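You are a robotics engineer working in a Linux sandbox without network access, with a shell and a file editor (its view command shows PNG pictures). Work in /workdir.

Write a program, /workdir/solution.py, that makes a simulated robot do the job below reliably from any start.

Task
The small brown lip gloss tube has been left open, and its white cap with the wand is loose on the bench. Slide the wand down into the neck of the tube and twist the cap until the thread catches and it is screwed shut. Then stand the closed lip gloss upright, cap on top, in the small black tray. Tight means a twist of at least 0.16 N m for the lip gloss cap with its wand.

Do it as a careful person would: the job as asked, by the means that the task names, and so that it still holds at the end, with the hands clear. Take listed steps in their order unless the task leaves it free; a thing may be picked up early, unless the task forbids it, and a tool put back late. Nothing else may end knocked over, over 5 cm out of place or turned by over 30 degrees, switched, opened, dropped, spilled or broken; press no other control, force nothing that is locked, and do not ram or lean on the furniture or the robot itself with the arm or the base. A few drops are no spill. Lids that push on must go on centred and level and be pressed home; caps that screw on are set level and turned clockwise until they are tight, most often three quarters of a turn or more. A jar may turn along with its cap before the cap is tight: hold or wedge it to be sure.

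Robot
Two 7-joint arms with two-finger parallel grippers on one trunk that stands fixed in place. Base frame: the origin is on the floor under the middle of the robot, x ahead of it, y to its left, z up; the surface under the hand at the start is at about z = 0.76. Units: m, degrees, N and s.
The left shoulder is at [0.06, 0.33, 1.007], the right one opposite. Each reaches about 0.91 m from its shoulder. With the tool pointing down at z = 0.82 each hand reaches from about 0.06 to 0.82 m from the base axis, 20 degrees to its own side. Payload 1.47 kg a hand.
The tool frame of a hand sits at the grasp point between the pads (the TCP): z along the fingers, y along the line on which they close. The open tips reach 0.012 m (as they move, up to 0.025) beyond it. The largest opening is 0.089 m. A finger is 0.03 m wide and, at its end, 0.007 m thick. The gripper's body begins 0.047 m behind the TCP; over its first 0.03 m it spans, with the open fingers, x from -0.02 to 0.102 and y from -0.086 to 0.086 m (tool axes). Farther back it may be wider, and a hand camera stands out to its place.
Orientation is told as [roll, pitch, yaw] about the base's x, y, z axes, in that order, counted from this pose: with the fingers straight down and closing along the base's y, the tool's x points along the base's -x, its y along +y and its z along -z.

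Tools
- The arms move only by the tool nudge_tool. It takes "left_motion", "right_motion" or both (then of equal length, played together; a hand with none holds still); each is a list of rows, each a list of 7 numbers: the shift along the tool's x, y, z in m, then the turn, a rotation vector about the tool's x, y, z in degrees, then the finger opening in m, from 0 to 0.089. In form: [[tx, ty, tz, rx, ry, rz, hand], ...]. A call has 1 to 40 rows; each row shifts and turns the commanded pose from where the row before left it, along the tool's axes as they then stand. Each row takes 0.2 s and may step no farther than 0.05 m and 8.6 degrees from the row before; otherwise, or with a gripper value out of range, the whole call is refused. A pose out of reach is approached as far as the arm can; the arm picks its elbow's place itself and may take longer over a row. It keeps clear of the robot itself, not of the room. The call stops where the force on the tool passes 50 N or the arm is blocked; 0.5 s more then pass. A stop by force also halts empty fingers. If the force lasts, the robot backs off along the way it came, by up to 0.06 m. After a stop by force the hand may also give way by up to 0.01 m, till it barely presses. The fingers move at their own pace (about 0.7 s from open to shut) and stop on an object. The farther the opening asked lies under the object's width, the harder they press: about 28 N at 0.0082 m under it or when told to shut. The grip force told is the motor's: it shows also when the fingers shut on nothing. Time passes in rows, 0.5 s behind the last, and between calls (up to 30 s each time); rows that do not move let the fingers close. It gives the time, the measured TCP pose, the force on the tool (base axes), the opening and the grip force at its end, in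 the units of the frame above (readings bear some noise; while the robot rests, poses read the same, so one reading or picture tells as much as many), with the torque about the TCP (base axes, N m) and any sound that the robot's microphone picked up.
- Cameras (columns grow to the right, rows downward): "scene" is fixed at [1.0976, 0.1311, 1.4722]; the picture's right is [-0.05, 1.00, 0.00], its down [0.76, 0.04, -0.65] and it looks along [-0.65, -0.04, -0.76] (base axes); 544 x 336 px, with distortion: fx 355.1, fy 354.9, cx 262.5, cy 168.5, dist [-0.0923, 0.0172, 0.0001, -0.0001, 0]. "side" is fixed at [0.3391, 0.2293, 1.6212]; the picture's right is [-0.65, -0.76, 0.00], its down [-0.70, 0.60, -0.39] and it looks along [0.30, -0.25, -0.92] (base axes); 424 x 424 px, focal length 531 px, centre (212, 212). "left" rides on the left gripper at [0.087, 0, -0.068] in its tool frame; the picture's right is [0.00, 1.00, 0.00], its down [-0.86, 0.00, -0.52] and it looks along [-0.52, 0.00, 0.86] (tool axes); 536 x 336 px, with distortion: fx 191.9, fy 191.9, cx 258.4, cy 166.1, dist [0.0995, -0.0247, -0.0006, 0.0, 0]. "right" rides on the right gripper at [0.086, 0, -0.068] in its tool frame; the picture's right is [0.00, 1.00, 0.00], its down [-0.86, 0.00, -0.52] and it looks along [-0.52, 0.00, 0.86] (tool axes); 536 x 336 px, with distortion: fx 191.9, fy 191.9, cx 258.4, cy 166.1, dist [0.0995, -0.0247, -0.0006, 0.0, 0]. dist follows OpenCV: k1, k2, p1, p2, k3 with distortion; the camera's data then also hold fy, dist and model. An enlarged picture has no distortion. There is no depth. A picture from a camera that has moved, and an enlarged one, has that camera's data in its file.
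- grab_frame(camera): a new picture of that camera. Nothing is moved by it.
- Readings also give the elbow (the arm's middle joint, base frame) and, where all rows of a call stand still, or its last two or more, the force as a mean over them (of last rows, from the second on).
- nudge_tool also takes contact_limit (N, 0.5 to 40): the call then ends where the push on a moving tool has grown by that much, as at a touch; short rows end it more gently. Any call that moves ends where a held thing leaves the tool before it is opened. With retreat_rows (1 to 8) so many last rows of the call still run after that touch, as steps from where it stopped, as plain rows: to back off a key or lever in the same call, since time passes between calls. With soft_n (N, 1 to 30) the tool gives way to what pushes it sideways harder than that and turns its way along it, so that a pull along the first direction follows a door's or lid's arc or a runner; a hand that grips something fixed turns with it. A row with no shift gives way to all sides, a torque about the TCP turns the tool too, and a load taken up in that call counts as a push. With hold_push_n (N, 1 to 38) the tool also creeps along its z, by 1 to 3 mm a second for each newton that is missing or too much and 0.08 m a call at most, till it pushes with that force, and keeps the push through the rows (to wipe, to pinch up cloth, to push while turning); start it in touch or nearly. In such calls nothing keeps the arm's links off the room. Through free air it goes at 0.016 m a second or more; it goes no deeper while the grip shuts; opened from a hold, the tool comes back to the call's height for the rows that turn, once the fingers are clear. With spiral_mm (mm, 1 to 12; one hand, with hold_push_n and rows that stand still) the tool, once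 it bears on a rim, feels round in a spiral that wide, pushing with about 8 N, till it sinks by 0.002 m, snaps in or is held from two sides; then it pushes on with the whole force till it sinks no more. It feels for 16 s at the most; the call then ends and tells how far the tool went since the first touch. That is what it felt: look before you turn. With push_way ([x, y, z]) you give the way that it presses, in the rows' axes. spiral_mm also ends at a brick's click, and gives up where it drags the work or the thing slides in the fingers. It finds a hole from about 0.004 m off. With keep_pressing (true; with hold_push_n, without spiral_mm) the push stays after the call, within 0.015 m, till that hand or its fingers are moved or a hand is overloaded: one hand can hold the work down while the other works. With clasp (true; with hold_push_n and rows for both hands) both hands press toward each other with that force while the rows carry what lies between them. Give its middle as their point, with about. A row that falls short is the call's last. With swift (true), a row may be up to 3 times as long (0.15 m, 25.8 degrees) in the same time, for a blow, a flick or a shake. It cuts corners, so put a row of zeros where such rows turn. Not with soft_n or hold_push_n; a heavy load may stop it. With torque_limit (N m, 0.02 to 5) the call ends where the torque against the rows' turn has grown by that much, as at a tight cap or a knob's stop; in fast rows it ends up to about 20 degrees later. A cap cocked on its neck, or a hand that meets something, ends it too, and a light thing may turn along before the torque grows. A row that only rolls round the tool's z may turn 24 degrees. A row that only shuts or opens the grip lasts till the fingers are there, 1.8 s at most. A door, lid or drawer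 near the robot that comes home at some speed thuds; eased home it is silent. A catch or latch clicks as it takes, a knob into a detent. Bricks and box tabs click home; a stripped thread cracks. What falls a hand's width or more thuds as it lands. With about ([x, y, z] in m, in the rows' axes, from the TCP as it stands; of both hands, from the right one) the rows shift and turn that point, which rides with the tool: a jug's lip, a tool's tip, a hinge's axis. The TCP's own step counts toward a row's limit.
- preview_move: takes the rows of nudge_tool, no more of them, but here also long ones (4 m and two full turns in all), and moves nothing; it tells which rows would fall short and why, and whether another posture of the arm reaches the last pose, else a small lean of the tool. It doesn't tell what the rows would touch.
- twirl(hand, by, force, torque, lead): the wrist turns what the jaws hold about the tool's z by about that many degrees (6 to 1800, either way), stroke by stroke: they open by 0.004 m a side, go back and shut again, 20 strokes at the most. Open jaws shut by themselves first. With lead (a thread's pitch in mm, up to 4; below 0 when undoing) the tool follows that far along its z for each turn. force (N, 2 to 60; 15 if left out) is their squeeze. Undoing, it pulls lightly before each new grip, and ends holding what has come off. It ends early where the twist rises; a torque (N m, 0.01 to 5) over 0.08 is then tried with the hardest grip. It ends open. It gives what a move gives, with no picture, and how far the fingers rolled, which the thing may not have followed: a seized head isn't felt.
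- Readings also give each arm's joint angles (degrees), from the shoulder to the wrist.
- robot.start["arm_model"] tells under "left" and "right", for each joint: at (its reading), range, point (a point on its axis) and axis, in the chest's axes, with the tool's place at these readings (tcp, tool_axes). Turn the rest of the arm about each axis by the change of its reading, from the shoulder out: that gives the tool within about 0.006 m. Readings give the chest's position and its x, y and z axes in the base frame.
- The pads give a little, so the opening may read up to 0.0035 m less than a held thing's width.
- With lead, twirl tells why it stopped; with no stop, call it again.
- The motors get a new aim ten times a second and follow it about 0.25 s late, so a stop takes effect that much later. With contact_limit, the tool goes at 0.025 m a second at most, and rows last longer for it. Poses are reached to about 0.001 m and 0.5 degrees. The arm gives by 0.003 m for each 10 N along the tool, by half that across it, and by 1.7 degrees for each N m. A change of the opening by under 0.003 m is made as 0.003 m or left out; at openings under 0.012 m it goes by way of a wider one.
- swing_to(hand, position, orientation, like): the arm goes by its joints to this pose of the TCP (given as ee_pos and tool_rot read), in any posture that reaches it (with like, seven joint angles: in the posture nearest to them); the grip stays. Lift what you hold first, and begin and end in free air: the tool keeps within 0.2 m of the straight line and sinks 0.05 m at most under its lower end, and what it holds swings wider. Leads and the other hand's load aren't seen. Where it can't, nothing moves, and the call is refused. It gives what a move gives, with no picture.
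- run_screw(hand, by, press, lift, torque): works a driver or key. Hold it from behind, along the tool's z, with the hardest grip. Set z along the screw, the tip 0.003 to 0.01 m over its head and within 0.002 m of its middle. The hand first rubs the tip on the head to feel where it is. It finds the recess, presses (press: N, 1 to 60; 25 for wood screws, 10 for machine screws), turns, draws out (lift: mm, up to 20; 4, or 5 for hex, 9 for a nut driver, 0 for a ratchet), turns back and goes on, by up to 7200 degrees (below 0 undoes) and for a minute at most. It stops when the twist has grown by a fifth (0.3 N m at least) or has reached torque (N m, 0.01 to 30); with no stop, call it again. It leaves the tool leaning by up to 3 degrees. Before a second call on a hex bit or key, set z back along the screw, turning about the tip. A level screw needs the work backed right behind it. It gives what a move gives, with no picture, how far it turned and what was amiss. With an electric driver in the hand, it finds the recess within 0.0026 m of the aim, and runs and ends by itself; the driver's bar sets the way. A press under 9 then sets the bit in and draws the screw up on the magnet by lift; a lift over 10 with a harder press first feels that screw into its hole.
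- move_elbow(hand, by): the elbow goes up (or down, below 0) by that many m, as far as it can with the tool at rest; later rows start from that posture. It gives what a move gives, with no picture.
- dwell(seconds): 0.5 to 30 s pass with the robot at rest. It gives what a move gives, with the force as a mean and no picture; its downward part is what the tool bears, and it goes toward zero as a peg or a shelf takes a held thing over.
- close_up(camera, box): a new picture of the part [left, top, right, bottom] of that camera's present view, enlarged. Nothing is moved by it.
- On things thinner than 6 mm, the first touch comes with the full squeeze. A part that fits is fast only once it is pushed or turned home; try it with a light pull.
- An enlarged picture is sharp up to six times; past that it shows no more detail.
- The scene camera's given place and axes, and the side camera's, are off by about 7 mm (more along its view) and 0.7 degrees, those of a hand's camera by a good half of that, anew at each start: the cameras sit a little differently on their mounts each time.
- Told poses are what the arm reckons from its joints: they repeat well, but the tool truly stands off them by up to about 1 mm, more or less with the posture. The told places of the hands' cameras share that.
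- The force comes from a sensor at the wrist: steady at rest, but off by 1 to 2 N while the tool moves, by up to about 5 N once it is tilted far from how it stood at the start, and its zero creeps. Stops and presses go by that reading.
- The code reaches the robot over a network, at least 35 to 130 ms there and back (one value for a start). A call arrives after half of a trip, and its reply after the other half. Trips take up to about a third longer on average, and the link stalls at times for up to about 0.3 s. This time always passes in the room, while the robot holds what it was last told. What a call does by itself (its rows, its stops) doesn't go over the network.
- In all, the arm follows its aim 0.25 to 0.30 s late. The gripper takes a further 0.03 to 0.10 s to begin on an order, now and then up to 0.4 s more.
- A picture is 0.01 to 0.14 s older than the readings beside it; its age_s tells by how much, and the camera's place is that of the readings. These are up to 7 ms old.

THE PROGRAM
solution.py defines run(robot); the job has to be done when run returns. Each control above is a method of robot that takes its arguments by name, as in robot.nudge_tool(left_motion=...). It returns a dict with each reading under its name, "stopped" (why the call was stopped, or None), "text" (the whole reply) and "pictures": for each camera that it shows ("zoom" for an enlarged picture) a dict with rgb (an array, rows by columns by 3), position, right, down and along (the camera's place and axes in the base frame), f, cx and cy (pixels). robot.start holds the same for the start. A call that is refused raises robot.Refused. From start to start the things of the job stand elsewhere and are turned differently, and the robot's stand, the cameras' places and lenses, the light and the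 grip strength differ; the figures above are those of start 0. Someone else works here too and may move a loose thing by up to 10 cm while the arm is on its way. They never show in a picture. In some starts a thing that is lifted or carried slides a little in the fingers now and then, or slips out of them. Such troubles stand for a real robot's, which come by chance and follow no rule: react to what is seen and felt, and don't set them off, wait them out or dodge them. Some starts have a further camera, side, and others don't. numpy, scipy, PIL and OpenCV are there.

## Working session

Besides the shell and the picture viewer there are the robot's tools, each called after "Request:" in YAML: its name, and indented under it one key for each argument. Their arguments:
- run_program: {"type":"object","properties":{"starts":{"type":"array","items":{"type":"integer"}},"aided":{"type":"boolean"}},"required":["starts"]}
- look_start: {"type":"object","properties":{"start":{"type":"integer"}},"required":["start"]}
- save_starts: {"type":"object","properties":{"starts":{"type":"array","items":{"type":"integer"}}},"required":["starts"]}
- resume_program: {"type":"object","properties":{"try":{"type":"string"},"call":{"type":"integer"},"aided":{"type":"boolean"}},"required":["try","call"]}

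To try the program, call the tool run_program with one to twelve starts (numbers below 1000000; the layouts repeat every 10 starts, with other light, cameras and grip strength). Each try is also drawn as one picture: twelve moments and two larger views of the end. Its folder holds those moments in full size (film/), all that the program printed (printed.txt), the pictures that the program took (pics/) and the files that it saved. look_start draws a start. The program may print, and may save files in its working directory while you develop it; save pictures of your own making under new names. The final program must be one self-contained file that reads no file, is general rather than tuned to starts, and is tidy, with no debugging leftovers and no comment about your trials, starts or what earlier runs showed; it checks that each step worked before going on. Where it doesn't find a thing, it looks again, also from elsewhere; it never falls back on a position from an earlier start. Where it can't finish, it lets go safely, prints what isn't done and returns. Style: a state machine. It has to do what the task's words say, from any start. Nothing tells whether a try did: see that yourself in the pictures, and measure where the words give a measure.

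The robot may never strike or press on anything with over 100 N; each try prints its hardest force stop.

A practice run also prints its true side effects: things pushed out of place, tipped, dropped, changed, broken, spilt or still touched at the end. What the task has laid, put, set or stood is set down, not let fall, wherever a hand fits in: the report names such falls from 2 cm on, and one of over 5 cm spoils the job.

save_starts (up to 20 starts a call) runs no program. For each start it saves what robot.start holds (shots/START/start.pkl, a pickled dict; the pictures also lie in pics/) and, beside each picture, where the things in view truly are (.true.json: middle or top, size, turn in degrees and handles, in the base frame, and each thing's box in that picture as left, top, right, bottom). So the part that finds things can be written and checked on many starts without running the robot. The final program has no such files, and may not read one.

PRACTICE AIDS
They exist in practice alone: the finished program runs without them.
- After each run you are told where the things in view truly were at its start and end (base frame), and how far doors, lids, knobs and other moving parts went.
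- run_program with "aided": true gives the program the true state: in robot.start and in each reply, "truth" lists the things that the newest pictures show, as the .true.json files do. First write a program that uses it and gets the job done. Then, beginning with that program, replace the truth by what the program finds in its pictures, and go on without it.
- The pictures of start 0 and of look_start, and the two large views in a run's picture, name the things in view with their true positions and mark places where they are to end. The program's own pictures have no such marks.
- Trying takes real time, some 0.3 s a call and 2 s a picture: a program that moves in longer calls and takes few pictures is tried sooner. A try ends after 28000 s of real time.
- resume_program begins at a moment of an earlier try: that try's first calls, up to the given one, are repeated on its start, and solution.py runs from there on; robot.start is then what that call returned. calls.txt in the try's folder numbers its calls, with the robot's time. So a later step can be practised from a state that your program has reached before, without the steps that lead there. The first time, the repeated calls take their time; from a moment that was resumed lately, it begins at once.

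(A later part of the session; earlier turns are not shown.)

```bash
cd /workdir && ls dev dev/src && cat dev/build.sh && cat dev/src/00_head.py && cat dev/src/10_view.py
```

```text
dev:
build.sh
cams.pkl
collect.py
dump.py
e1.py
e10.py
e2.py
e3.py
e4.py
e5.py
e6.py
e7.py
e8.py
e9.py
hook.py
lab.py
lib0.py
m.png
m1.png
m2.png
mont.py
old_arm.py
shifts.pkl
src

dev/src:
00_head.py
10_view.py
20_arm.py
30_job.py
#!/bin/sh
cd /workdir; cat dev/src/[0-9]*.py "$@" > solution.py; python3 -m py_compile solution.py && wc -l solution.py
"""Close the lip gloss and stand it upright in the black tray.

One hand (the holder) takes the tube and turns it upright. The other (the
capper) takes the cap, slides the wand into the neck, lets go, comes back from
above and screws the cap tight. It then takes the closed lip gloss over and
sets it down in the tray. Each state checks its result and names the next one.
"""
import itertools
from collections import namedtuple

import cv2
import numpy as np
from scipy.spatial.transform import Rotation

UP = np.array([0.0, 0.0, 1.0])
TOOL_DOWN = np.diag([-1.0, 1.0, -1.0])
BENCH = 0.76
PICK_OPENING = 0.04


class Trouble(Exception):
    """A step did not work; the message says which and how."""


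# ---------------------------------------------------------------- geometry

def unit(v):
    v = np.asarray(v, float)
    return v / np.linalg.norm(v)


def spin(degrees):
    """Rotation matrix of a rotation vector given in degrees."""
    return cv2.Rodrigues(np.radians(np.asarray(degrees, float)))[0]


def spin_of(matrix):
    """Rotation vector, in degrees, of a rotation matrix."""
    return np.degrees(Rotation.from_matrix(matrix).as_rotvec())


def angle_between(a, b):
    return float(np.degrees(np.arctan2(np.linalg.norm(np.cross(a, b)), np.dot(a, b))))


def level(azimuth):
    return np.array([np.cos(np.radians(azimuth)), np.sin(np.radians(azimuth)), 0.0])


def azimuth_of(v):
    return float(np.degrees(np.arctan2(v[1], v[0])))


def wrap(degrees):
    return (degrees + 180.0) % 360.0 - 180.0


def apart(a, b):
    """Level distance between two points."""
    return float(np.linalg.norm((a - b)[:2]))


def at_height(point, height):
    return np.array([point[0], point[1], height])


def pointing(azimuth, dip):
    """Tool axes: fingers toward azimuth, dip degrees under level, camera on top."""
    z = level(azimuth) * np.cos(np.radians(dip)) - UP * np.sin(np.radians(dip))
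    y = level(azimuth - 90.0)
    return np.stack([np.cross(y, z), y, z], axis=1)


def stance_of(rot):
    """The azimuth and dip of these tool axes."""
    azimuth = azimuth_of(rot[:, 1]) + 90.0
    return azimuth, float(np.degrees(np.arctan2(-rot[2, 2], rot[:, 2] @ level(azimuth))))


def box_around(middle, half):
    return middle + np.array(list(itertools.product((-1, 1), repeat=3))) * half


class Rod(namedtuple("Rod", "foot up")):
    """The place of a long round thing: its lower end and its direction."""

    def at(self, height):
        return self.foot + height * self.up

    def seen_from(self, pose):
        return Rod(pose[1].T @ (self.foot - pose[0]), pose[1].T @ self.up)

    def carried_by(self, pose):
        return Rod(pose[0] + pose[1] @ self.foot, pose[1] @ self.up)


# ------------------------------------------------------------------ shapes

# A round part: its ends and radius, the colour measure that shows it and the least contrast it has.
Part = namedtuple("Part", "low high radius measure contrast")

RADIUS, SHOULDER, MOUTH = 0.0068, 0.0515, 0.0605
WAND_LENGTH, CAP_LENGTH = 0.0725, 0.0275
BODY = Part(0.0, SHOULDER, 0.0067, "warm", 0.06)
NECK = Part(SHOULDER, MOUTH, 0.0044, "warm", 0.06)
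HOLE = Part(MOUTH, MOUTH, 0.0032, "shade", 0.2)
TIP = Part(0.0, 0.011, 0.002, "red", 0.08)
STEM = Part(0.011, 0.04, 0.0013, "either", 0.04)
CAP = Part(WAND_LENGTH - CAP_LENGTH, WAND_LENGTH, RADIUS, "warm", 0.03)
CAP_ON = CAP._replace(low=SHOULDER, high=SHOULDER + CAP_LENGTH)
CAP_LOOSE = CAP._replace(low=MOUTH, high=MOUTH + CAP_LENGTH)
SHAPES = {"tube": (BODY, NECK), "wand": (TIP, CAP), "lip gloss": (BODY, CAP_ON), "loosely capped tube": (BODY, CAP_LOOSE)}

TRAY_HALF, TRAY_FLOOR, TRAY_RIM = 0.046, BENCH + 0.003, BENCH + 0.024

# Straight pieces of a finger's outline at the pick opening, in mm: tool x, y from the pad's face, tool z.
FINGER = np.array([[[15, 10.7, -12], [15, 10.7, 3.4]], [[15, 9.9, 4.9], [15, 7.8, 4.9]],
                   [[15, 7.2, 7], [15, 7.2, 20]], [[15, 6.2, 21.9], [15, 3.2, 21.9]],
                   [[13, 0, 22.5], [-12, 0, 22.5]], [[-14.9, 0, 18], [-14.9, 0, -8]]]) / 1000


# ------------------------------------------------------------------ vision

def sample(image, pixels):
    """The image at these (column, row) places; NaN outside it."""
    flat = np.asarray(pixels, np.float32).reshape(-1, pixels.shape[-2], 2)
    values = [cv2.remap(image, flat[i:i + 30000], None, cv2.INTER_LINEAR, borderValue=np.nan)
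              for i in range(0, len(flat), 30000)]
    return np.concatenate(values).reshape(pixels.shape[:-1])


class Camera:
    """Where a camera stands and how it projects."""

    def __init__(self, picture):
        self.size = np.array(np.shape(picture["rgb"])[1::-1], float)
        self.origin = np.array(picture["position"], float)
        self.axes = np.array([picture["right"], picture["down"], picture["along"]], float)
        self.focal = np.array([picture["f"], picture.get("fy", picture["f"])], float)
        self.centre = np.array([picture["cx"], picture["cy"]], float)
        self.dist = np.asarray(picture.get("dist", np.zeros(5)), float)

    def depth(self, points):
        return (np.asarray(points) - self.origin) @ self.axes[2]

    def scale(self, point):
        """Pixels to the metre at this point."""
        return self.focal[0] / max(self.depth(point), 0.01)

    def project(self, points):
        local = (np.asarray(points) - self.origin) @ self.axes.T
        depth = np.maximum(local[..., 2], 1e-3)
        x, y = local[..., 0] / depth, local[..., 1] / depth
        k1, k2, p1, p2, k3 = self.dist
        r2 = np.minimum(x * x + y * y, 2.5)
        gain = 1 + r2 * (k1 + r2 * (k2 + r2 * k3))
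        bent = [x * gain + 2 * p1 * x * y + p2 * (r2 + 2 * x * x), y * gain + 2 * p2 * x * y + p1 * (r2 + 2 * y * y)]
        return np.stack(bent, axis=-1) * self.focal + self.centre

    def frame(self, points):
        """The box of the picture's shape that holds these points, as far as they are in view."""
        pixels = np.clip(self.project(points), 0, self.size)
        low, high = pixels.min(axis=0), pixels.max(axis=0)
        half = self.size / 2 * max(((high - low) / self.size).max(), 1 / 6)
        middle = np.clip((low + high) / 2, half, self.size - half)
        return np.r_[middle - half, middle + half]


class View(Camera):
    """A picture, with measures of its colours that hardly depend on the light's strength."""

    def __init__(self, picture):
        super().__init__(picture)
        rgb = np.asarray(picture["rgb"], np.float32)
        brightness = cv2.GaussianBlur(rgb.mean(axis=2), (0, 0), 0.7)
        usual = max(float(np.percentile(brightness, 75)), 20.0)
        red, green, blue = cv2.split(cv2.GaussianBlur(np.log(rgb + 0.4 * usual), (0, 0), 1.0))
        self.measures = {"red": red - green, "warm": red - blue, "dark": -brightness / usual,
                         "shade": -np.log(brightness + 0.1 * usual), "either": green}

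    def read(self, measure, points):
        return sample(self.measures[measure], self.project(points))


# Points of an outline in a picture, with their outward directions, and how that part is told from its surroundings.
Edge = namedtuple("Edge", "pixels normals seen scale measure contrast")


def normals_of(tangents):
    return tangents[:, ::-1] * [-1, 1] / (np.linalg.norm(tangents, axis=1, keepdims=True) + 1e-12)


def rod_edges(view, parts, rod, lowest=0.0):
    """The outline of each round part above the lowest height, less what meets another part."""
    across = unit(np.cross(rod.up, view.origin - rod.foot))
    frame = np.array([across, np.cross(across, rod.up), rod.up])
    eye = frame @ (view.origin - rod.foot)
    arc = np.radians(np.linspace(20, 160, 8))
    edges = []
    for part in parts:
        heights = np.linspace(max(part.low, lowest), part.high, 12)[1:-1]
        points = [np.c_[np.full(10, side * part.radius), np.zeros(10), heights] for side in (1, -1)]
        tangents = [np.tile(UP, (20, 1))]
        for height, turned_away in ((part.high, eye[2] < part.high), (part.low, eye[2] > part.low)):
            side = 1 if turned_away else -1
            points.append(np.c_[part.radius * np.cos(arc), side * part.radius * np.sin(arc), np.full(8, height)])
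            tangents.append(np.c_[-np.sin(arc), side * np.cos(arc), np.zeros(8)])
        points, tangents = np.vstack(points), np.vstack(tangents)
        pixels = view.project(rod.foot + points @ frame)
        normals = normals_of(view.project(rod.foot + (points + 1e-4 * tangents) @ frame) - pixels)
        normals *= np.sign(((pixels - pixels.mean(axis=0)) * normals).sum(axis=1))[:, None]
        seen, rays = points[:, 2] >= lowest, points - eye
        seen[:20] &= part is not HOLE
        for other in parts:
            if other is not part and HOLE not in (part, other):
                ends = np.sort((np.array([[other.low - 5e-4], [other.high + 5e-4]]) - eye[2]) / (rays[:, 2] + 1e-9), axis=0)
                nearest = np.clip(-(rays[:, :2] @ eye[:2]) / (rays[:, :2] ** 2).sum(axis=1), *ends)
                seen &= np.linalg.norm(eye[:2] + nearest[:, None] * rays[:, :2], axis=1) > other.radius + 5e-4
        edges.append(Edge(pixels, normals, seen, view.scale(rod.at(part.high)), part.measure, part.contrast))
    return edges


def finger_edges(view, pose, width):
    edges = []
    for side in (1, -1):
        ends = (FINGER + [0, width / 2, 0]) * [1, side, 1]
        pixels = view.project(pose[0] + np.linspace(ends[:, 0], ends[:, 1], 6, axis=1) @ pose[1].T)
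        normals = np.repeat(side * normals_of(pixels[:, -1] - pixels[:, 0]), 6, axis=0)
        edges.append(Edge(pixels.reshape(-1, 2), normals, np.ones(len(normals), bool), view.scale(pose[0]), "dark", 0.2))
    return edges


def fall_across(view, edge, pixels, gap):
    """By how much the edge's measure falls from just inside these places to just outside."""
    image, normals = view.measures[edge.measure], gap * edge.normals
    fall = sample(image, pixels - normals) - sample(image, pixels + normals)
    return np.abs(fall) if edge.measure == "either" else fall


def nearest_edge(view, edge, reach):
    """For each outline point: how far outward the picture's edge lies (m), and whether there is one."""
    count = int(max(3, reach * edge.scale))
    places = edge.pixels + np.arange(-count, count + 1)[:, None, None] * edge.normals
    falls = np.nan_to_num(fall_across(view, edge, places, max(1.0, 0.0003 * edge.scale)))
    best, each = np.clip(falls.argmax(axis=0), 1, 2 * count - 1), np.arange(falls.shape[1])
    before, peak, after = falls[best - 1, each], falls[best, each], falls[best + 1, each]
    offsets = best - count + np.clip((before - after) / np.minimum(2 * (before - 2 * peak + after), -1e-9), -1, 1)
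    strength = fall_across(view, edge, edge.pixels + offsets[:, None] * edge.normals, max(2.5, 0.0007 * edge.scale))
    return offsets / edge.scale, edge.seen & (np.nan_to_num(strength) > edge.contrast)


def fit(view, outline, spans, grain=0.001):
    """Find the lengths, each within about its span, that put outline(lengths) on the picture's edges.

    Also returns for each part the share of its outline that then lies on an edge.
    """
    spans = np.asarray(spans, float)

    def traced(lengths):
        moved = [outline(lengths + step) for step in 1e-5 * np.eye(len(spans))]
        for k, edge in enumerate(outline(lengths)):
            yield edge, np.stack([other[k].pixels - edge.pixels for other in moved]) / 1e-5

    trials = np.array(list(itertools.product(*(grain * np.arange(-n, n + 1) for n in (spans / grain).astype(int)))))
    scores = -0.05 * np.abs(trials / spans).sum(axis=1)
    for edge, slopes in traced(np.zeros(len(spans))):
        falls = fall_across(view, edge, edge.pixels + np.tensordot(trials, slopes, 1), max(1.5, 0.8 * grain * edge.scale))
        scores += np.clip(np.nan_to_num(falls) / (3 * edge.contrast), -1, 1) @ edge.seen / max(edge.seen.sum(), 10)
    lengths = trials[scores.argmax()]
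    for reach in (0.0012, 0.001, 0.0007, 0.0007):
        rows, offsets = [np.diag(0.0004 / spans)], [-0.0004 * lengths / spans]
        for edge, slopes in traced(lengths):
            offset, found = nearest_edge(view, edge, reach)
            weight = found / np.sqrt(1 + (offset / max(reach / 2, 1 / edge.scale)) ** 2)
            rows.append(weight[:, None] * (slopes * edge.normals).sum(axis=2).T / edge.scale)
            offsets.append(weight * offset)
        lengths = lengths + np.linalg.lstsq(np.vstack(rows), np.concatenate(offsets), rcond=None)[0]
    shares = []
    for edge in outline(lengths):
        offset, found = nearest_edge(view, edge, 0.001)
        shares.append((found & (np.abs(offset) < max(0.0007, 1.5 / edge.scale))).sum() / max(edge.seen.sum(), 1))
    return lengths, np.array(shares)


def fit_rod(view, parts, guess, spans, lowest=0.0, sideways=None):
    """Refine a rod's place in one picture. The spans: along it, sideways, and the swing of its ends as it leans."""
    middle, half = (lowest + parts[-1].high) / 2, (parts[-1].high - lowest) / 2
    if sideways is None:
        sideways = unit(np.cross(guess.up, view.origin - guess.foot))

    def placed(lengths):
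        up = unit(half * guess.up + lengths[2] * sideways)
        return Rod(guess.at(middle + lengths[0]) + lengths[1] * sideways - middle * up, up)

    lengths, shares = fit(view, lambda lengths: rod_edges(view, parts, placed(lengths), lowest), spans)
    return placed(lengths), shares


def fit_lying(view, name, guess, span):
    """A thing that lies on the bench near the guess, with the share of its outline that was seen."""
    rod, shares = fit_rod(view, SHAPES[name], guess, [span] * 3, sideways=np.cross(UP, guess.up))
    return rod, shares.min()


def cap_rim(view, tube):
    """The height on the tube at which its brown ends, along the side that faces the camera."""
    across = unit(np.cross(tube.up, view.origin - tube.foot))
    heights = np.arange(SHOULDER - 0.012, MOUTH + 0.012, 0.0002)
    front = tube.at(heights[:, None]) + RADIUS * np.cross(across, tube.up)
    red = np.nan_to_num(view.read("red", front + np.linspace(-0.002, 0.002, 9)[:, None, None] * across)).mean(axis=0)
    return heights[14 + np.convolve(red, np.repeat([-1, 1], 15), "valid").argmax()]


def cross_bearings(views, rods, height):
    """The rod that two pictures agree on. The first tells how far along its axis this height lies."""
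    planes = [np.cross(rod.up, rod.foot - view.origin) for view, rod in zip(views, rods)]
    up = unit(np.cross(*planes))
    up *= np.sign(up @ rods[0].up)
    eye = views[0].origin
    sight = rods[0].at(height) - eye
    return Rod(eye + sight * ((rods[1].foot - eye) @ planes[1]) / (sight @ planes[1]) - height * up, up)


def patches(view, measure, height, excess):
    """Patches in which a measure stands out from the bench, laid out at this height: middle, sides and direction."""
    pitch, corner = 0.0015, np.array([0.25, -0.55])
    plane = corner + pitch * np.stack(np.mgrid[:480, :734], axis=-1)
    values = view.read(measure, np.dstack([plane, np.full(plane.shape[:2], height)]))
    if np.isfinite(values).sum() < 100:
        return
    mask = (np.nan_to_num(values - np.nanmedian(values)) > excess).astype(np.uint8)
    if measure == "dark":
        mask = cv2.morphologyEx(mask, cv2.MORPH_CLOSE, np.ones((5, 5), np.uint8))
    for contour in cv2.findContours(mask, cv2.RETR_LIST, cv2.CHAIN_APPROX_SIMPLE)[0]:
        middle, sides, angle = cv2.minAreaRect(np.ascontiguousarray(contour[:, 0, ::-1]))
        yield (at_height(corner + pitch * np.array(middle), height), pitch * (np.sort(sides) + 1),
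               level(angle if sides[0] >= sides[1] else angle + 90.0))


def find_lying(view, name):
    """The best match in this picture for a thing that lies on the bench, or None."""
    guesses = []
    for middle, (width, length), along in patches(view, "red", BENCH + RADIUS, 0.13 if name == "wand" else 0.07):
        if name == "wand" and 0.004 < length < 0.02 and width < 0.01:
            ways = np.array([level(azimuth) for azimuth in range(0, 360, 3)])
            caps = middle + ways[:, None] * (np.linspace(CAP.low + 0.003, CAP.high - 0.003, 8)[:, None] - TIP.high / 2)
            warmth = [np.nan_to_num(view.read("warm", caps + offset * np.cross(UP, ways)[:, None]))
                      for offset in (-0.011, -0.004, 0.004, 0.011)]
            gain = np.minimum(warmth[1] - warmth[0], warmth[2] - warmth[3])
            up = ways[np.clip(gain, -0.07, 0.07).mean(axis=1).argmax()]
            guesses.append(Rod(middle - TIP.high / 2 * up, up))
        elif name != "wand" and 0.04 < length < 0.08 and 0.008 < width < 0.022:
            half = (MOUTH if name == "tube" else SHOULDER) / 2
            guesses += [Rod(middle - half * up, up) for up in (along, -along)]
    matches = [fit_lying(view, name, guess, 0.005) for guess in guesses]
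    rod, share = max(matches, key=lambda match: match[1], default=(None, 0.0))
    return rod if share > 0.6 else None


def find_tray(view):
    """The middle of the black tray's floor, if this picture shows the whole tray."""
    for middle, (width, length), along in patches(view, "dark", (BENCH + TRAY_RIM) / 2, 0.45):
        if 1.7 * TRAY_HALF < width and length < 2.7 * TRAY_HALF and length < 1.3 * width:
            ways = np.array([level(azimuth_of(along) + azimuth) for azimuth in range(0, 360, 10)])
            inside = view.read("dark", middle + 0.6 * TRAY_HALF * ways)
            around = view.read("dark", middle + (0.6 * length + 0.015) * ways)
            if np.isfinite(around).mean() > 0.8 and np.mean(np.median(inside) - around > 0.35) > 0.7:
                return at_height(middle, TRAY_FLOOR)
    return None
```

```bash
cd /workdir && cat dev/src/20_arm.py
```

```text
# -------------------------------------------------------------------- arms

class Arm:
    """One arm: its readings, its commanded pose, its moves and what it holds."""

    def __init__(self, rig, name):
        self.rig, self.name = rig, name
        self.side = 1.0 if name == "right" else -1.0
        start = rig.robot.start
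        self.shoulder = start["chest position"] + np.dot(start["arm_model"][name]["point"][0], start["chest axes"])
        self.aim = self.pose
        self.opening = PICK_OPENING
        self.holds, self.load = None, None
        self.camera_shift = np.zeros(3)

    def read(self, key):
        return np.array(self.rig.readings[f"{self.name}_{key}"], float)

    @property
    def pose(self):
        rot = Rotation.from_euler("xyz", self.read("tool_rot"), degrees=True)
        return self.read("ee_pos"), rot.as_matrix() @ TOOL_DOWN

    @property
    def held(self):
        """Where the held thing is in the room."""
        return self.load.carried_by(self.pose)

    @property
    def dip(self):
        return stance_of(self.aim[1])[1]

    def bearing(self, point):
        """The azimuth at which the hand points straight away from its shoulder."""
        return azimuth_of(point - self.shoulder)

    def spot(self, inward, radius, height):
        """A point by its distance from the shoulder and its angle toward the other arm."""
        return at_height(self.shoulder + radius * level(self.side * inward), height)

    def play(self, rows, **options):
        """Play rows; returns why the robot stopped, or None."""
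        for first in range(0, len(rows), 40):
            part = [[*map(float, row), self.opening] for row in rows[first:first + 40]]
            stopped = self.rig.call("nudge_tool", **{self.name + "_motion": part}, **options)["stopped"]
            if stopped:
                return stopped
        return None

    def glide(self, position, azimuth, dip, step, **options):
        """Go straight to a pose, turning the way round that the last joint allows."""
        start, rot = self.aim
        rolled = -self.side * self.read("joint angles")[6] if self.dip > 60 else 0.0
        swung = rolled + wrap(stance_of(rot)[0] - self.bearing(start) - rolled)
        swing = swung + wrap(azimuth - self.bearing(position) - swung)
        if abs(swing) > 183.0:
            swing = wrap(swing)
        first = np.r_[start, self.bearing(start) + swung, self.dip]
        last = np.r_[position, self.bearing(position) + swing, dip]
        count = 1 + int(max(np.linalg.norm(last[:3] - first[:3]) / step, np.linalg.norm(last[3:] - first[3:]) / 7.0))
        poses = [self.aim] + [(p[:3], pointing(*p[3:])) for p in np.linspace(first, last, count + 1)[1:]]
        self.aim = poses[-1]
        return self.play([np.r_[r.T @ (q - p), spin_of(r.T @ s)] for (p, r), (q, s) in zip(poses, poses[1:])], **options)

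    def move(self, position, azimuth=None, dip=None, within=0.002):
        """Move through free air and check that the tool arrived."""
        azimuth = stance_of(self.aim[1])[0] if azimuth is None else azimuth
        dip = self.dip if dip is None else dip
        for _ in range(3):
            stopped = self.glide(position, azimuth, dip, 0.025)
            if stopped:
                raise Trouble(f"the {self.name} hand was {stopped}")
            off = np.linalg.norm(self.pose[0] - position)
            askew = np.linalg.norm(spin_of(self.pose[1].T @ self.aim[1]))
            if off < within and askew < 1.0:
                return
            self.aim = self.pose
        if off > 0.004 or askew > 2.0:
            raise Trouble(f"the {self.name} hand fell {off * 1000:.0f} mm and {askew:.0f} degrees short")

    def travel(self, position, dip, azimuth=None):
        """A longer move. The hand points away from its shoulder while its dip changes."""
        if abs(dip - self.dip) > 25.0:
            if abs(wrap(stance_of(self.aim[1])[0] - self.bearing(self.aim[0]))) > 3.0:
                self.move(self.aim[0], self.bearing(self.aim[0]), within=0.004)
            self.move(position, self.bearing(position), dip, within=0.004)
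        self.move(position, self.bearing(position) if azimuth is None else azimuth, dip)

    def feel(self, position, limit, step):
        """Move gently toward a position; True if something was touched on the way."""
        return self.glide(position, *stance_of(self.aim[1]), step, contact_limit=limit) is not None

    def back_off(self, distance):
        self.move(self.aim[0] - distance * self.aim[1][:, 2])

    def upright_pose(self, height, point, azimuth):
        """Position, azimuth and dip that stand the held thing upright with this height of it at the point."""
        dip = -np.degrees(np.arctan2(self.load.up[2], self.load.up[0]))
        return point - pointing(azimuth, dip) @ self.load.at(height), azimuth, dip

    def open(self, opening=PICK_OPENING):
        self.holds, self.opening = None, opening
        self.play([np.zeros(6)])

    def shut(self):
        """Shut the fingers and check that a part of the lip gloss lies between them."""
        self.opening = 0.0
        self.play([np.zeros(6)])
        if not 0.011 < self.read("width") < 0.016:
            raise Trouble(f"the {self.name} hand shut to {self.read('width') * 1000:.1f} mm")

    def calibrate(self):
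        """Find how far the hand's camera sits from its told place, from its view of the open fingers."""
        position, rot = self.pose
        view = self.rig.look(self.name, position + box_around([0.005, 0.0, 0.008], [0.02, 0.04, 0.018]) @ rot.T)
        shift, shares = fit(view, lambda shift: finger_edges(view, (position - rot @ shift, rot), self.read("width")),
                            [0.015, 0.006, 0.015], grain=0.0015)
        if shares.min() > 0.6:
            self.camera_shift = self.camera_shift + shift


class Rig:
    """The robot: its newest readings, its two arms and its cameras."""

    def __init__(self, robot):
        self.robot, self.readings = robot, robot.start
        self.arms = {name: Arm(self, name) for name in ("left", "right")}
        self.first_poses = {name: arm.pose for name, arm in self.arms.items()}
        self.cameras = [*self.arms, *(name for name in robot.start["pictures"] if name not in self.arms)]

    def call(self, tool, **arguments):
        """Use a control, keep its readings, and notice a thing that has left a hand."""
        reply = getattr(self.robot, tool)(**arguments)
        if "left_ee_pos" in reply:
            self.readings = reply
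            for arm in self.arms.values():
                if reply["stopped"] or arguments.get("hand") == arm.name:
                    arm.aim = arm.pose
            for arm in self.arms.values():
                if arm.holds and arm.read("width") < 0.009:
                    lost, arm.holds = arm.holds, None
                    raise Trouble(f"the {lost} slipped out of the {arm.name} hand")
        return reply

    def camera(self, name):
        """The named camera as it stands now."""
        camera = Camera(self.robot.start["pictures"][name])
        if name in self.arms:
            (before, was), (position, rot) = self.first_poses[name], self.arms[name].pose
            camera.origin = position + rot @ (was.T @ (camera.origin - before) + self.arms[name].camera_shift)
            camera.axes = camera.axes @ was @ rot.T
        return camera

    def close_up(self, name, box):
        view = View(self.call("close_up", camera=name, box=[int(round(x)) for x in box])["pictures"]["zoom"])
        if name in self.arms:
            view.origin += self.arms[name].pose[1] @ self.arms[name].camera_shift
        return view

    def look(self, name, points):
        """An enlarged picture around these points."""
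        return self.close_up(name, self.camera(name).frame(points))

    def scan(self, name):
        """All that a camera sees, as a whole and then in overlapping quarters."""
        size = np.tile(self.camera(name).size, 2)
        yield self.close_up(name, size * [0, 0, 1, 1])
        for top, left in itertools.product((0.25, 0.0, 0.5), repeat=2):
            yield self.close_up(name, size * [left, top, left + 0.5, top + 0.5])
```

```bash
cd /workdir && cat dev/src/30_job.py && cat dev/hook.py
```

```text
# --------------------------------------------------------------------- job

WORK = np.array([0.57, 0.0, 0.92])   # where the tube's foot is held while it is closed
HOLDER_AZIMUTH, CAPPER_AZIMUTH = 55.0, 50.0   # both turned toward the other arm
GRIP_HEIGHT = {"tube": 0.02, "loosely capped tube": 0.02, "lip gloss": 0.02, "wand": 0.062}
PICK_HEIGHT, PICK_REACH = BENCH + 0.026, 0.712
LOOKOUT = (0.0, 0.54, 1.05)
FURTHER_LOOKOUTS = ((20.0, 0.62, 1.08), (25.0, 0.45, 1.03), (-15.0, 0.55, 1.05), (5.0, 0.38, 1.0), (10.0, 0.7, 1.05))
CARRY_DIP = 45.0
TIGHT = 0.16
MOST_TROUBLES = 14


class Job:
    """The state machine: each state is a method that returns the next state, or None at the end."""

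    def __init__(self, robot):
        self.rig = Rig(robot)
        self.holder, self.capper = self.rig.arms.values()
        self.tray = None
        self.standing = None
        self.tight = False

    def run(self):
        state, troubles = self.get_ready, 0
        while state:
            try:
                state = state()
            except (Trouble, self.rig.robot.Refused) as trouble:
                print(f"{state.__name__}: {trouble}")
                troubles += 1
                state = self.take_stock if troubles < MOST_TROUBLES else self.give_up

    # States

    def get_ready(self):
        """Bring both arms into a plain posture, find the tray, and make the nearer hand the capper."""
        for arm in sorted(self.rig.arms.values(), key=lambda arm: -abs(arm.pose[0][1])):
            try:
                self.rig.call("swing_to", hand=arm.name, position=arm.spot(*LOOKOUT).tolist(),
                              orientation=[15.0 * 0, 15.0, 180.0], like=[0.0, 0.0, 0.0, 108.0, 0.0, 57.0, 0.0])
            except self.rig.robot.Refused:
                pass
            self.stand_by(arm)
        self.tray = self.search_tray()
        self.capper, self.holder = sorted(self.rig.arms.values(), key=lambda arm: apart(arm.shoulder, self.tray))
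        return self.take_tube

    def take_tube(self):
        """The holder takes the tube, with whatever sits on it, and waits at its side."""
        self.stand_by(self.capper)
        names = ["tube"] if self.capper.holds else ["lip gloss", "loosely capped tube", "tube"]
        if not self.take(self.holder, names):
            return self.take_stock
        self.stand_by(self.holder)
        return self.take_wand if self.holder.holds == "tube" and not self.capper.holds else self.size_up

    def take_wand(self):
        """The capper takes the cap and turns it so that the wand hangs down."""
        self.stand_by(self.holder)
        return self.size_up if self.take(self.capper, ["wand"]) else self.take_stock

    def size_up(self):
        """Hold the tube out, look at it with both hands' cameras, and make it stand plumb."""
        holder, capper = self.holder, self.capper
        azimuth = capper.side * CAPPER_AZIMUTH
        if capper.dip > 25:
            capper.travel(capper.spot(24.0, 0.56, 0.97), 0.0)
        capper.move(WORK + 0.05 * UP - 0.12 * level(azimuth), azimuth, 0.0)
        for _ in range(3):
            holder.move(*holder.upright_pose(0.0, WORK, holder.side * HOLDER_AZIMUTH))
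            tube = holder.held
            parts = (BODY, NECK, HOLE) if holder.holds == "tube" else SHAPES[holder.holds]
            views = [self.rig.look(arm.name, box_around(tube.at(0.055), [0.02, 0.02, 0.035])) for arm in (holder, capper)]
            own, shares = fit_rod(views[0], parts, tube, [0.014, 0.003, 0.0001], lowest=0.037)
            other, more = fit_rod(views[1], parts, own, [0.012, 0.012, 0.005], lowest=0.037)
            if min(shares.mean(), more.mean()) < 0.5:
                raise Trouble("the tube is not to be made out in the hand")
            tube = cross_bearings(views, (own, other), MOUTH)
            holder.load = tube.seen_from(holder.pose)
            if angle_between(tube.up, UP) < 1.5 and np.linalg.norm(tube.foot - WORK) < 0.006:
                return self.insert_wand if holder.holds == "tube" else self.screw_shut
        raise Trouble("the tube does not keep its place in the hand")

    def insert_wand(self):
        """Line the wand up over the mouth, slide it in, and let go of the cap once it is all the way down."""
        holder, capper = self.holder, self.capper
        azimuth = capper.side * CAPPER_AZIMUTH
        over = capper.upright_pose(0.0, holder.held.at(MOUTH + 0.02), azimuth)
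        capper.move(at_height(capper.aim[0], over[0][2]))
        capper.move(*over)
        for gap in (0.012, 0.007, 0.005, 0.006, 0.005, 0.006):
            tube, wand = self.sight_tip_and_mouth()
            if gap < 0.007 and apart(wand.foot, tube.at(MOUTH)) < 0.0007 and angle_between(wand.up, UP) < 1.5:
                break
            capper.aim = capper.pose
            capper.move(*capper.upright_pose(0.0, tube.at(MOUTH + gap), azimuth))
        else:
            raise Trouble("the wand does not line up with the mouth")
        capper.aim = capper.pose
        capper.feel(capper.aim[0] + tube.at(MOUTH - CAP.low - 0.002) - wand.foot, limit=2.5, step=0.002)
        depth = (tube.at(MOUTH) - capper.held.foot) @ tube.up
        if depth < CAP.low - 0.006:
            raise Trouble(f"the wand stopped {depth * 1000:.0f} mm down the neck")
        capper.open(0.035)
        holder.holds = "loosely capped tube"
        capper.back_off(0.05)
        return self.screw_shut

    def screw_shut(self):
        """Take the cap from above and turn it clockwise until it is tight."""
        holder, capper = self.holder, self.capper
        capper.open(0.03)
        capper.move(at_height(capper.aim[0], WORK[2] + 0.15))
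        capper.travel(capper.spot(28.0, 0.55, WORK[2] + 0.16), 90.0)
        tube = holder.held
        capper.move(tube.at(CAP_LOOSE.high + 0.035), capper.bearing(WORK) - capper.side * 10.0)
        self.peek("top")
        capper.move(tube.at(CAP_LOOSE.high + 0.004), within=0.0008)
        for _ in range(4):
            reply = self.rig.call("twirl", hand=capper.name, by=270.0, force=15.0, torque=0.2, lead=2.0)
            self.note(reply)
            if reply["stopped"]:
                break
        self.peek("screwed")
        self.tight = True
        holder.holds = "lip gloss"
        self.twist_test()
        capper.open(0.03)
        capper.move(tube.at(CAP_LOOSE.high + 0.05))
        self.peek("screwed2")
        return self.take_over

    def take_over(self):
        """The capper takes the closed lip gloss by its cap, and the holder lets go."""
        holder, capper = self.holder, self.capper
        self.take_standing(holder.held)
        holder.open(0.06)
        holder.back_off(0.07)
        return self.set_down

    def set_down(self):
        """Carry the lip gloss to the tray, make it stand plumb, lower it until it touches and let go."""
        holder, capper = self.holder, self.capper
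        for _ in range(4):
            tray, azimuth = self.tray, capper.bearing(self.tray)
            short = at_height(tray - 0.08 * level(azimuth), WORK[2] - 0.05)
            capper.move(*capper.upright_pose(0.0, at_height(short, WORK[2]), azimuth))
            capper.move(*capper.upright_pose(0.0, short, azimuth))
            self.watch(tray)
            self.tray = self.search_tray(near=tray)
            if apart(self.tray, tray) < 0.03:
                break
        self.sight_gloss()
        capper.move(*capper.upright_pose(0.0, at_height(self.tray, TRAY_RIM + 0.03), azimuth))
        self.sight_gloss()
        capper.move(*capper.upright_pose(0.0, at_height(self.tray, TRAY_RIM + 0.008), azimuth))
        touched = capper.feel(capper.aim[0] - (TRAY_RIM - TRAY_FLOOR) * UP, limit=3.0, step=0.004)
        touched = touched or capper.feel(capper.aim[0] - 0.018 * UP, limit=3.0, step=0.001)
        gloss = self.sight_gloss()
        if not touched or abs(gloss.foot[2] - TRAY_FLOOR) > 0.008:
            raise Trouble("the lip gloss did not come to rest on the tray's floor")
        if angle_between(gloss.up, UP) > 4.0:
            raise Trouble("the lip gloss leans too much to be let go")
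        self.standing = gloss
        capper.open(0.03)
        capper.back_off(0.09)
        return self.check_result

    def check_result(self):
        """See that the lip gloss stands upright inside the tray."""
        guess, self.standing = self.standing, None
        view = self.rig.look(self.holder.name, box_around(guess.at(0.04), [0.025, 0.025, 0.05]))
        gloss, shares = fit_rod(view, SHAPES["lip gloss"], guess, [0.005, 0.008, 0.003], lowest=0.02)
        if shares[0] < 0.5 or angle_between(gloss.up, UP) > 5.0:
            raise Trouble("the lip gloss did not stay standing")
        self.tray = self.search_tray(near=self.tray)
        if apart(gloss.foot, self.tray) > TRAY_HALF - RADIUS:
            self.take_standing(gloss)
            self.capper.move(self.capper.aim[0] + 0.06 * UP)
            return self.set_down
        print("The lip gloss is screwed shut and stands in the tray.")
        return None

    def take_stock(self):
        """After a trouble: get the hands clear of each other and go on from what they hold."""
        holder, capper = self.holder, self.capper
        if self.tray is None:
            return self.get_ready
        for arm in (capper, holder):
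            if not arm.holds:
                arm.open()
        if capper.holds == "lip gloss":
            capper.move(at_height(capper.aim[0], max(capper.aim[0][2], 0.9)))
            return self.set_down
        self.stand_by(capper)
        if not holder.holds:
            return self.take_tube
        if holder.holds == "tube" and not capper.holds:
            return self.take_wand
        return self.size_up

    def give_up(self):
        """Lay down what the hands hold, draw them back, and say what is not done."""
        for arm in (self.capper, self.holder):
            try:
                self.stand_by(arm)
            except (Trouble, self.rig.robot.Refused) as trouble:
                print(f"give_up: {trouble}")
        for arm in (self.capper, self.holder):
            try:
                if arm.holds:
                    self.lay_down(arm)
            except (Trouble, self.rig.robot.Refused) as trouble:
                print(f"give_up: {trouble}")
        print("Not done: the lip gloss", "" if self.tight else "is not screwed shut and", "does not stand in the tray.")
        return None

    # Steps that several states share

    def stand_by(self, arm):
        """Draw a hand back to its own side: upright if it holds something, else looking at the bench."""
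        position, rot = arm.aim
        if apart(position, WORK) < 0.04 and position[2] > WORK[2] + 0.04:
            arm.move(at_height(position, max(position[2], WORK[2] + 0.145)))
        if apart(position, WORK) < 0.04 and arm.dip < 60:
            arm.back_off(0.06)
        if arm.aim[0][2] < 0.9:
            arm.move(at_height(arm.aim[0], 0.92))
        if arm.holds:
            arm.travel(arm.spot(0.0, 0.57, 0.97), 0.0)
        else:
            arm.travel(arm.spot(*LOOKOUT), 75.0)

    def search(self, what, finder, near=None):
        """Look until two cameras, or one from two places, agree on where a thing is.

        The finder takes a view and returns None or the thing's name, its middle and its place.
        """
        sightings = []
        free = [arm for arm in (self.holder, self.capper) if not arm.holds]
        for arm, lookout in [(None, None), *((arm, lookout) for lookout in FURTHER_LOOKOUTS for arm in free)]:
            if arm:
                self.stand_by(arm)
                arm.travel(arm.spot(*lookout), 75.0)
            found = None
            for camera in [arm.name] if arm else self.rig.cameras:
                views = self.rig.scan(camera)
                if near is not None:
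                    views = itertools.chain((self.rig.look(camera, box_around(near, [0.16, 0.16, 0.0])) for _ in "1"), views)
                seen = next(filter(None, map(finder, views)), None)
                if seen:
                    found = next((s for s in sightings if s[0] == seen[0] and apart(s[1], seen[1]) < 0.03), None)
                    if found:
                        break
                    sightings.append(seen)
            if arm:
                self.stand_by(arm)
            if found:
                return found
        raise Trouble(f"the {what} was not found")

    def search_tray(self, near=None):
        def finder(view):
            middle = find_tray(view)
            return None if middle is None else ("tray", middle, middle)
        return self.search("tray", finder, near)[2]

    def take(self, arm, names):
        """Find one of these things and pick it up. False if the other hand had to fetch it nearer instead."""
        def finder(view):
            for name in names:
                rod = find_lying(view, name)
                if rod:
                    return name, rod.at(GRIP_HEIGHT[name]), rod
            return None

        self.stand_by(arm)
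        name, grip, rod = self.search(names[-1], finder)
        other = self.capper if arm is self.holder else self.holder
        if apart(grip, arm.shoulder) < max(PICK_REACH, apart(grip, other.shoulder)):
            self.pick(arm, name, rod)
            return True
        if other.holds:
            self.lay_down(other, avoid=grip)
        self.pick(other, name, rod)
        self.lay_down(other)
        return False

    def pick(self, arm, name, rod):
        """Take a lying thing from above with the tool's x along it, looking again at each height."""
        arm.open()
        grip = rod.at(GRIP_HEIGHT[name])
        radius = min(apart(grip, arm.shoulder), 0.66)
        arm.travel(arm.spot(arm.side * arm.bearing(grip), radius, 0.95), 90.0, azimuth_of(rod.up))
        for height, room, tolerance in ((None, 0.13, 1.0), (0.83, 0.06, 0.01), (PICK_HEIGHT, 0.04, 0.006)):
            if height == PICK_HEIGHT:
                arm.move(at_height(rod.at(GRIP_HEIGHT[name]), 0.825), azimuth_of(rod.up), within=0.001)
                if arm.feel(at_height(arm.aim[0], height), limit=8.0, step=0.005):
                    raise Trouble(f"the {arm.name} hand met something beside the {name}")
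            elif height:
                arm.move(at_height(rod.at(GRIP_HEIGHT[name]), height), azimuth_of(rod.up))
                arm.calibrate()
            seen = find_lying(self.rig.look(arm.name, box_around(rod.at(0.04), [room, room, RADIUS])), name)
            if seen is None or max(apart(seen.at(h), rod.at(h)) for h in (0.0, 0.07)) > 3 * tolerance:
                raise Trouble(f"the {name} is no longer where it was seen")
            rod = seen
        arm.shut()
        taken = rod.seen_from(arm.pose)
        arm.holds, arm.load = name, Rod(taken.at(GRIP_HEIGHT[name]) * [1, 0, 1] - [GRIP_HEIGHT[name], 0, 0], np.eye(3)[0])
        arm.move(at_height(arm.aim[0], 0.9))

    def lay_down(self, arm, avoid=None):
        """Lay what a hand holds on a free part of the bench that both hands reach."""
        taken = [point for point in (self.tray, avoid) if point is not None]
        spots = [np.array([0.5, y, 0.9]) for y in (0.0, -0.08, 0.08)]
        spot = max(spots, key=lambda spot: min([apart(spot, point) for point in taken] + [0.2]))
        self.stand_by(arm)
        arm.travel(spot, 90.0)
        arm.move(at_height(spot, PICK_HEIGHT + 0.03))
        arm.feel(at_height(spot, PICK_HEIGHT - 0.004), limit=3.0, step=0.003)
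        arm.open()
        self.stand_by(arm)

    def take_standing(self, gloss):
        """The capper takes the upright lip gloss by its cap, leaning so that it reaches far."""
        capper = self.capper
        middle = gloss.at(SHOULDER + CAP_LENGTH / 2)
        fingers = pointing(capper.bearing(middle), CARRY_DIP)[:, 2]
        capper.open(0.035)
        capper.travel(middle - 0.07 * fingers, CARRY_DIP)
        capper.move(middle - 0.008 * fingers, within=0.001)
        capper.shut()
        capper.holds, capper.load = "lip gloss", gloss.seen_from(capper.pose)

    def watch(self, point):
        """Turn the holder's camera toward a point."""
        holder = self.holder
        position = at_height(WORK - 0.1 * level(holder.side * HOLDER_AZIMUTH), 0.97)
        azimuth = holder.side * np.clip(holder.side * azimuth_of(point - position), 35.0, 70.0)
        holder.open(0.085)
        holder.travel(position, 12.0, azimuth)

    def sight_tip_and_mouth(self):
        """Measure the tube and the wand in the same two pictures, so that the cameras' errors cancel."""
        holder, capper = self.holder, self.capper
        tube, wand = holder.held, capper.held
        views = [self.rig.look(holder.name, np.vstack([box_around(tube.at(0.04), 0.008), box_around(wand.at(0.035), 0.01)])),
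                 self.rig.look(capper.name, np.vstack([box_around(tube.at(0.05), 0.01), box_around(wand.at(0.015), 0.008)]))]
        tubes = [fit_rod(view, (BODY, NECK, HOLE), tube, spans, lowest=0.04)
                 for view, spans in zip(views, ([0.008, 0.003, 0.0001], [0.01, 0.006, 0.0001]))]
        wands = [fit_rod(view, (TIP, STEM), wand, spans)
                 for view, spans in zip(views, ([0.01, 0.015, 0.006], [0.015, 0.003, 0.0001]))]
        if min(shares[2] for _, shares in tubes) < 0.6 or min(shares[0] for _, shares in wands) < 0.6:
            raise Trouble("the wand's tip and the tube's mouth are not both to be seen")
        tube = cross_bearings(views, [rod for rod, _ in tubes], MOUTH)
        wand = cross_bearings(views, [rod for rod, _ in wands], 0.0)
        holder.load, capper.load = tube.seen_from(holder.pose), wand.seen_from(capper.pose)
        return tube, wand

    def sight_gloss(self):
        """Measure, with the holder's camera, how the lip gloss hangs between the capper's pads."""
        capper = self.capper
        guess = capper.held
        view = self.rig.look(self.holder.name, box_around(guess.at(0.03), [0.025, 0.025, 0.045]))
        gloss, shares = fit_rod(view, (BODY._replace(high=0.042),), guess, [0.012, 0.012, 0.006],
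                                sideways=np.cross(guess.up, capper.pose[1][:, 1]))
        if shares[0] > 0.4:
            capper.load = gloss.seen_from(capper.pose)
        return capper.held


def run(robot):
    Job(robot).run()


# ---- dev hook
import pickle, sys
np.set_printoptions(precision=2, suppress=True, linewidth=200)
LOG=[]; T={}; TAG=['']; NAMES={'lip gloss':'tube','lip gloss cap with its wand':'cap','black make-up tray':'tray'}
_call=Rig.call
def _logged(self,tool,**a):
    r=_call(self,tool,**a)
    for t in r.get('truth') or []:
        if t['name'] in NAMES: T[t['name']]=t
    if tool in('grab_frame','close_up'):
        f=sys._getframe(1); names=[]
        while f and len(names)<6: names.append(f.f_code.co_name); f=f.f_back
        tag=next((n for n in names if n not in('close_up','look','scan','<genexpr>','<listcomp>')),'')
        LOG.append(dict(tag=TAG[0]+':'+tag,tool=tool,cam=a['camera'],pic=list(r['pictures'].values())[0],truth=dict(T),
            shift={k:x.camera_shift for k,x in self.arms.items()},load={k:None if x.load is None else tuple(x.load) for k,x in self.arms.items()},holds={k:x.holds for k,x in self.arms.items()},
            read={k:v for k,v in self.readings.items() if k not in('pictures','truth','text')}))
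    elif 'short' in r.get('text','') or 'heard' in r.get('text',''):
        print('   !',[l[:170] for l in r['text'].split('\n') if 'short' in l or 'heard' in l])
    return r
Rig.call=_logged
def _wrap(name):
    f=getattr(Job,name)
    def g(self):
        TAG[0]=name; print(f"[{self.rig.readings['time_s']:.0f}s pic{len(LOG)}] {name}",*[f"{a.name[0]}{a.read('joint angles').round().astype(int).tolist()}" for a in self.rig.arms.values()])
        return f(self)
    g.__name__=name; setattr(Job,name,g)
for n in 'get_ready take_tube take_wand size_up insert_wand screw_shut take_over set_down check_result take_stock give_up'.split(): _wrap(n)
_fit_rod=fit_rod
def fit_rod(view,parts,guess,spans,**k):
    r,s=_fit_rod(view,parts,guess,spans,**k)
    if sys._getframe(1).f_code.co_name!='fit_lying': LOG[-1].setdefault('fits',[]).append((view.origin,[tuple(p) for p in parts],tuple(guess),spans,k,tuple(r),s))
    if sys._getframe(1).f_code.co_name not in('fit_lying','<listcomp>','sight_tip_and_mouth'): print('   fit',sys._getframe(1).f_code.co_name,'d',(r.at(0.05)-guess.at(0.05))*1000,'lean',round(angle_between(r.up,UP),1),s)
    return r,s
_s=Job.sight_tip_and_mouth
def _s2(self):
    t,w=_s(self); print('   tip-mouth',(w.foot-t.at(MOUTH))*1000,'lean %.1f %.1f'%(angle_between(t.up,UP),angle_between(w.up,UP))); return t,w
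Job.sight_tip_and_mouth=_s2
def peek(self,what):
    tube=self.holder.held
    for a in (self.holder,self.capper):
        v=self.rig.look(a.name,box_around(tube.at(0.062),[0.012,0.012,0.03]))
        if a is self.holder: print('   ',what,'rim',round(cap_rim(v,tube)*1000,1),[(t['centre'],t['yaw'],t['tilt']) for n,t in T.items() if 'lip' in n])
Job.peek=peek
def note(self,r):
    c=self.capper; print('   twirl',r['stopped'],r.get('fingers rolled'),r.get('strokes'),c.pose[0]*1000,c.read('wrist_force'),c.read('joint angles'))
Job.note=note
def twist_test(self):
    c=self.capper; h=self.holder
    c.open(0.025); self.rig.call('dwell',seconds=0.5); t0=c.read('wrist_torque'); f0=c.read('wrist_force')
    c.shut(); print('   grip',c.read('gripper_force'),h.read('gripper_force'),c.read('wrist_force')-f0,c.read('wrist_torque')-t0)
    out=[]
    for i in range(10):
        c.play([[0,0,0,0,0,3]]); out.append(round(float(t0[2]-c.read('wrist_torque')[2]),3))
    c.aim=c.pose
    print('   twist',out,c.read('wrist_force')-f0); self.peek('tested')
Job.twist_test=twist_test
def run(robot):
    try: Job(robot).run()
    finally: pickle.dump(LOG,open('log.pkl','wb'))
```

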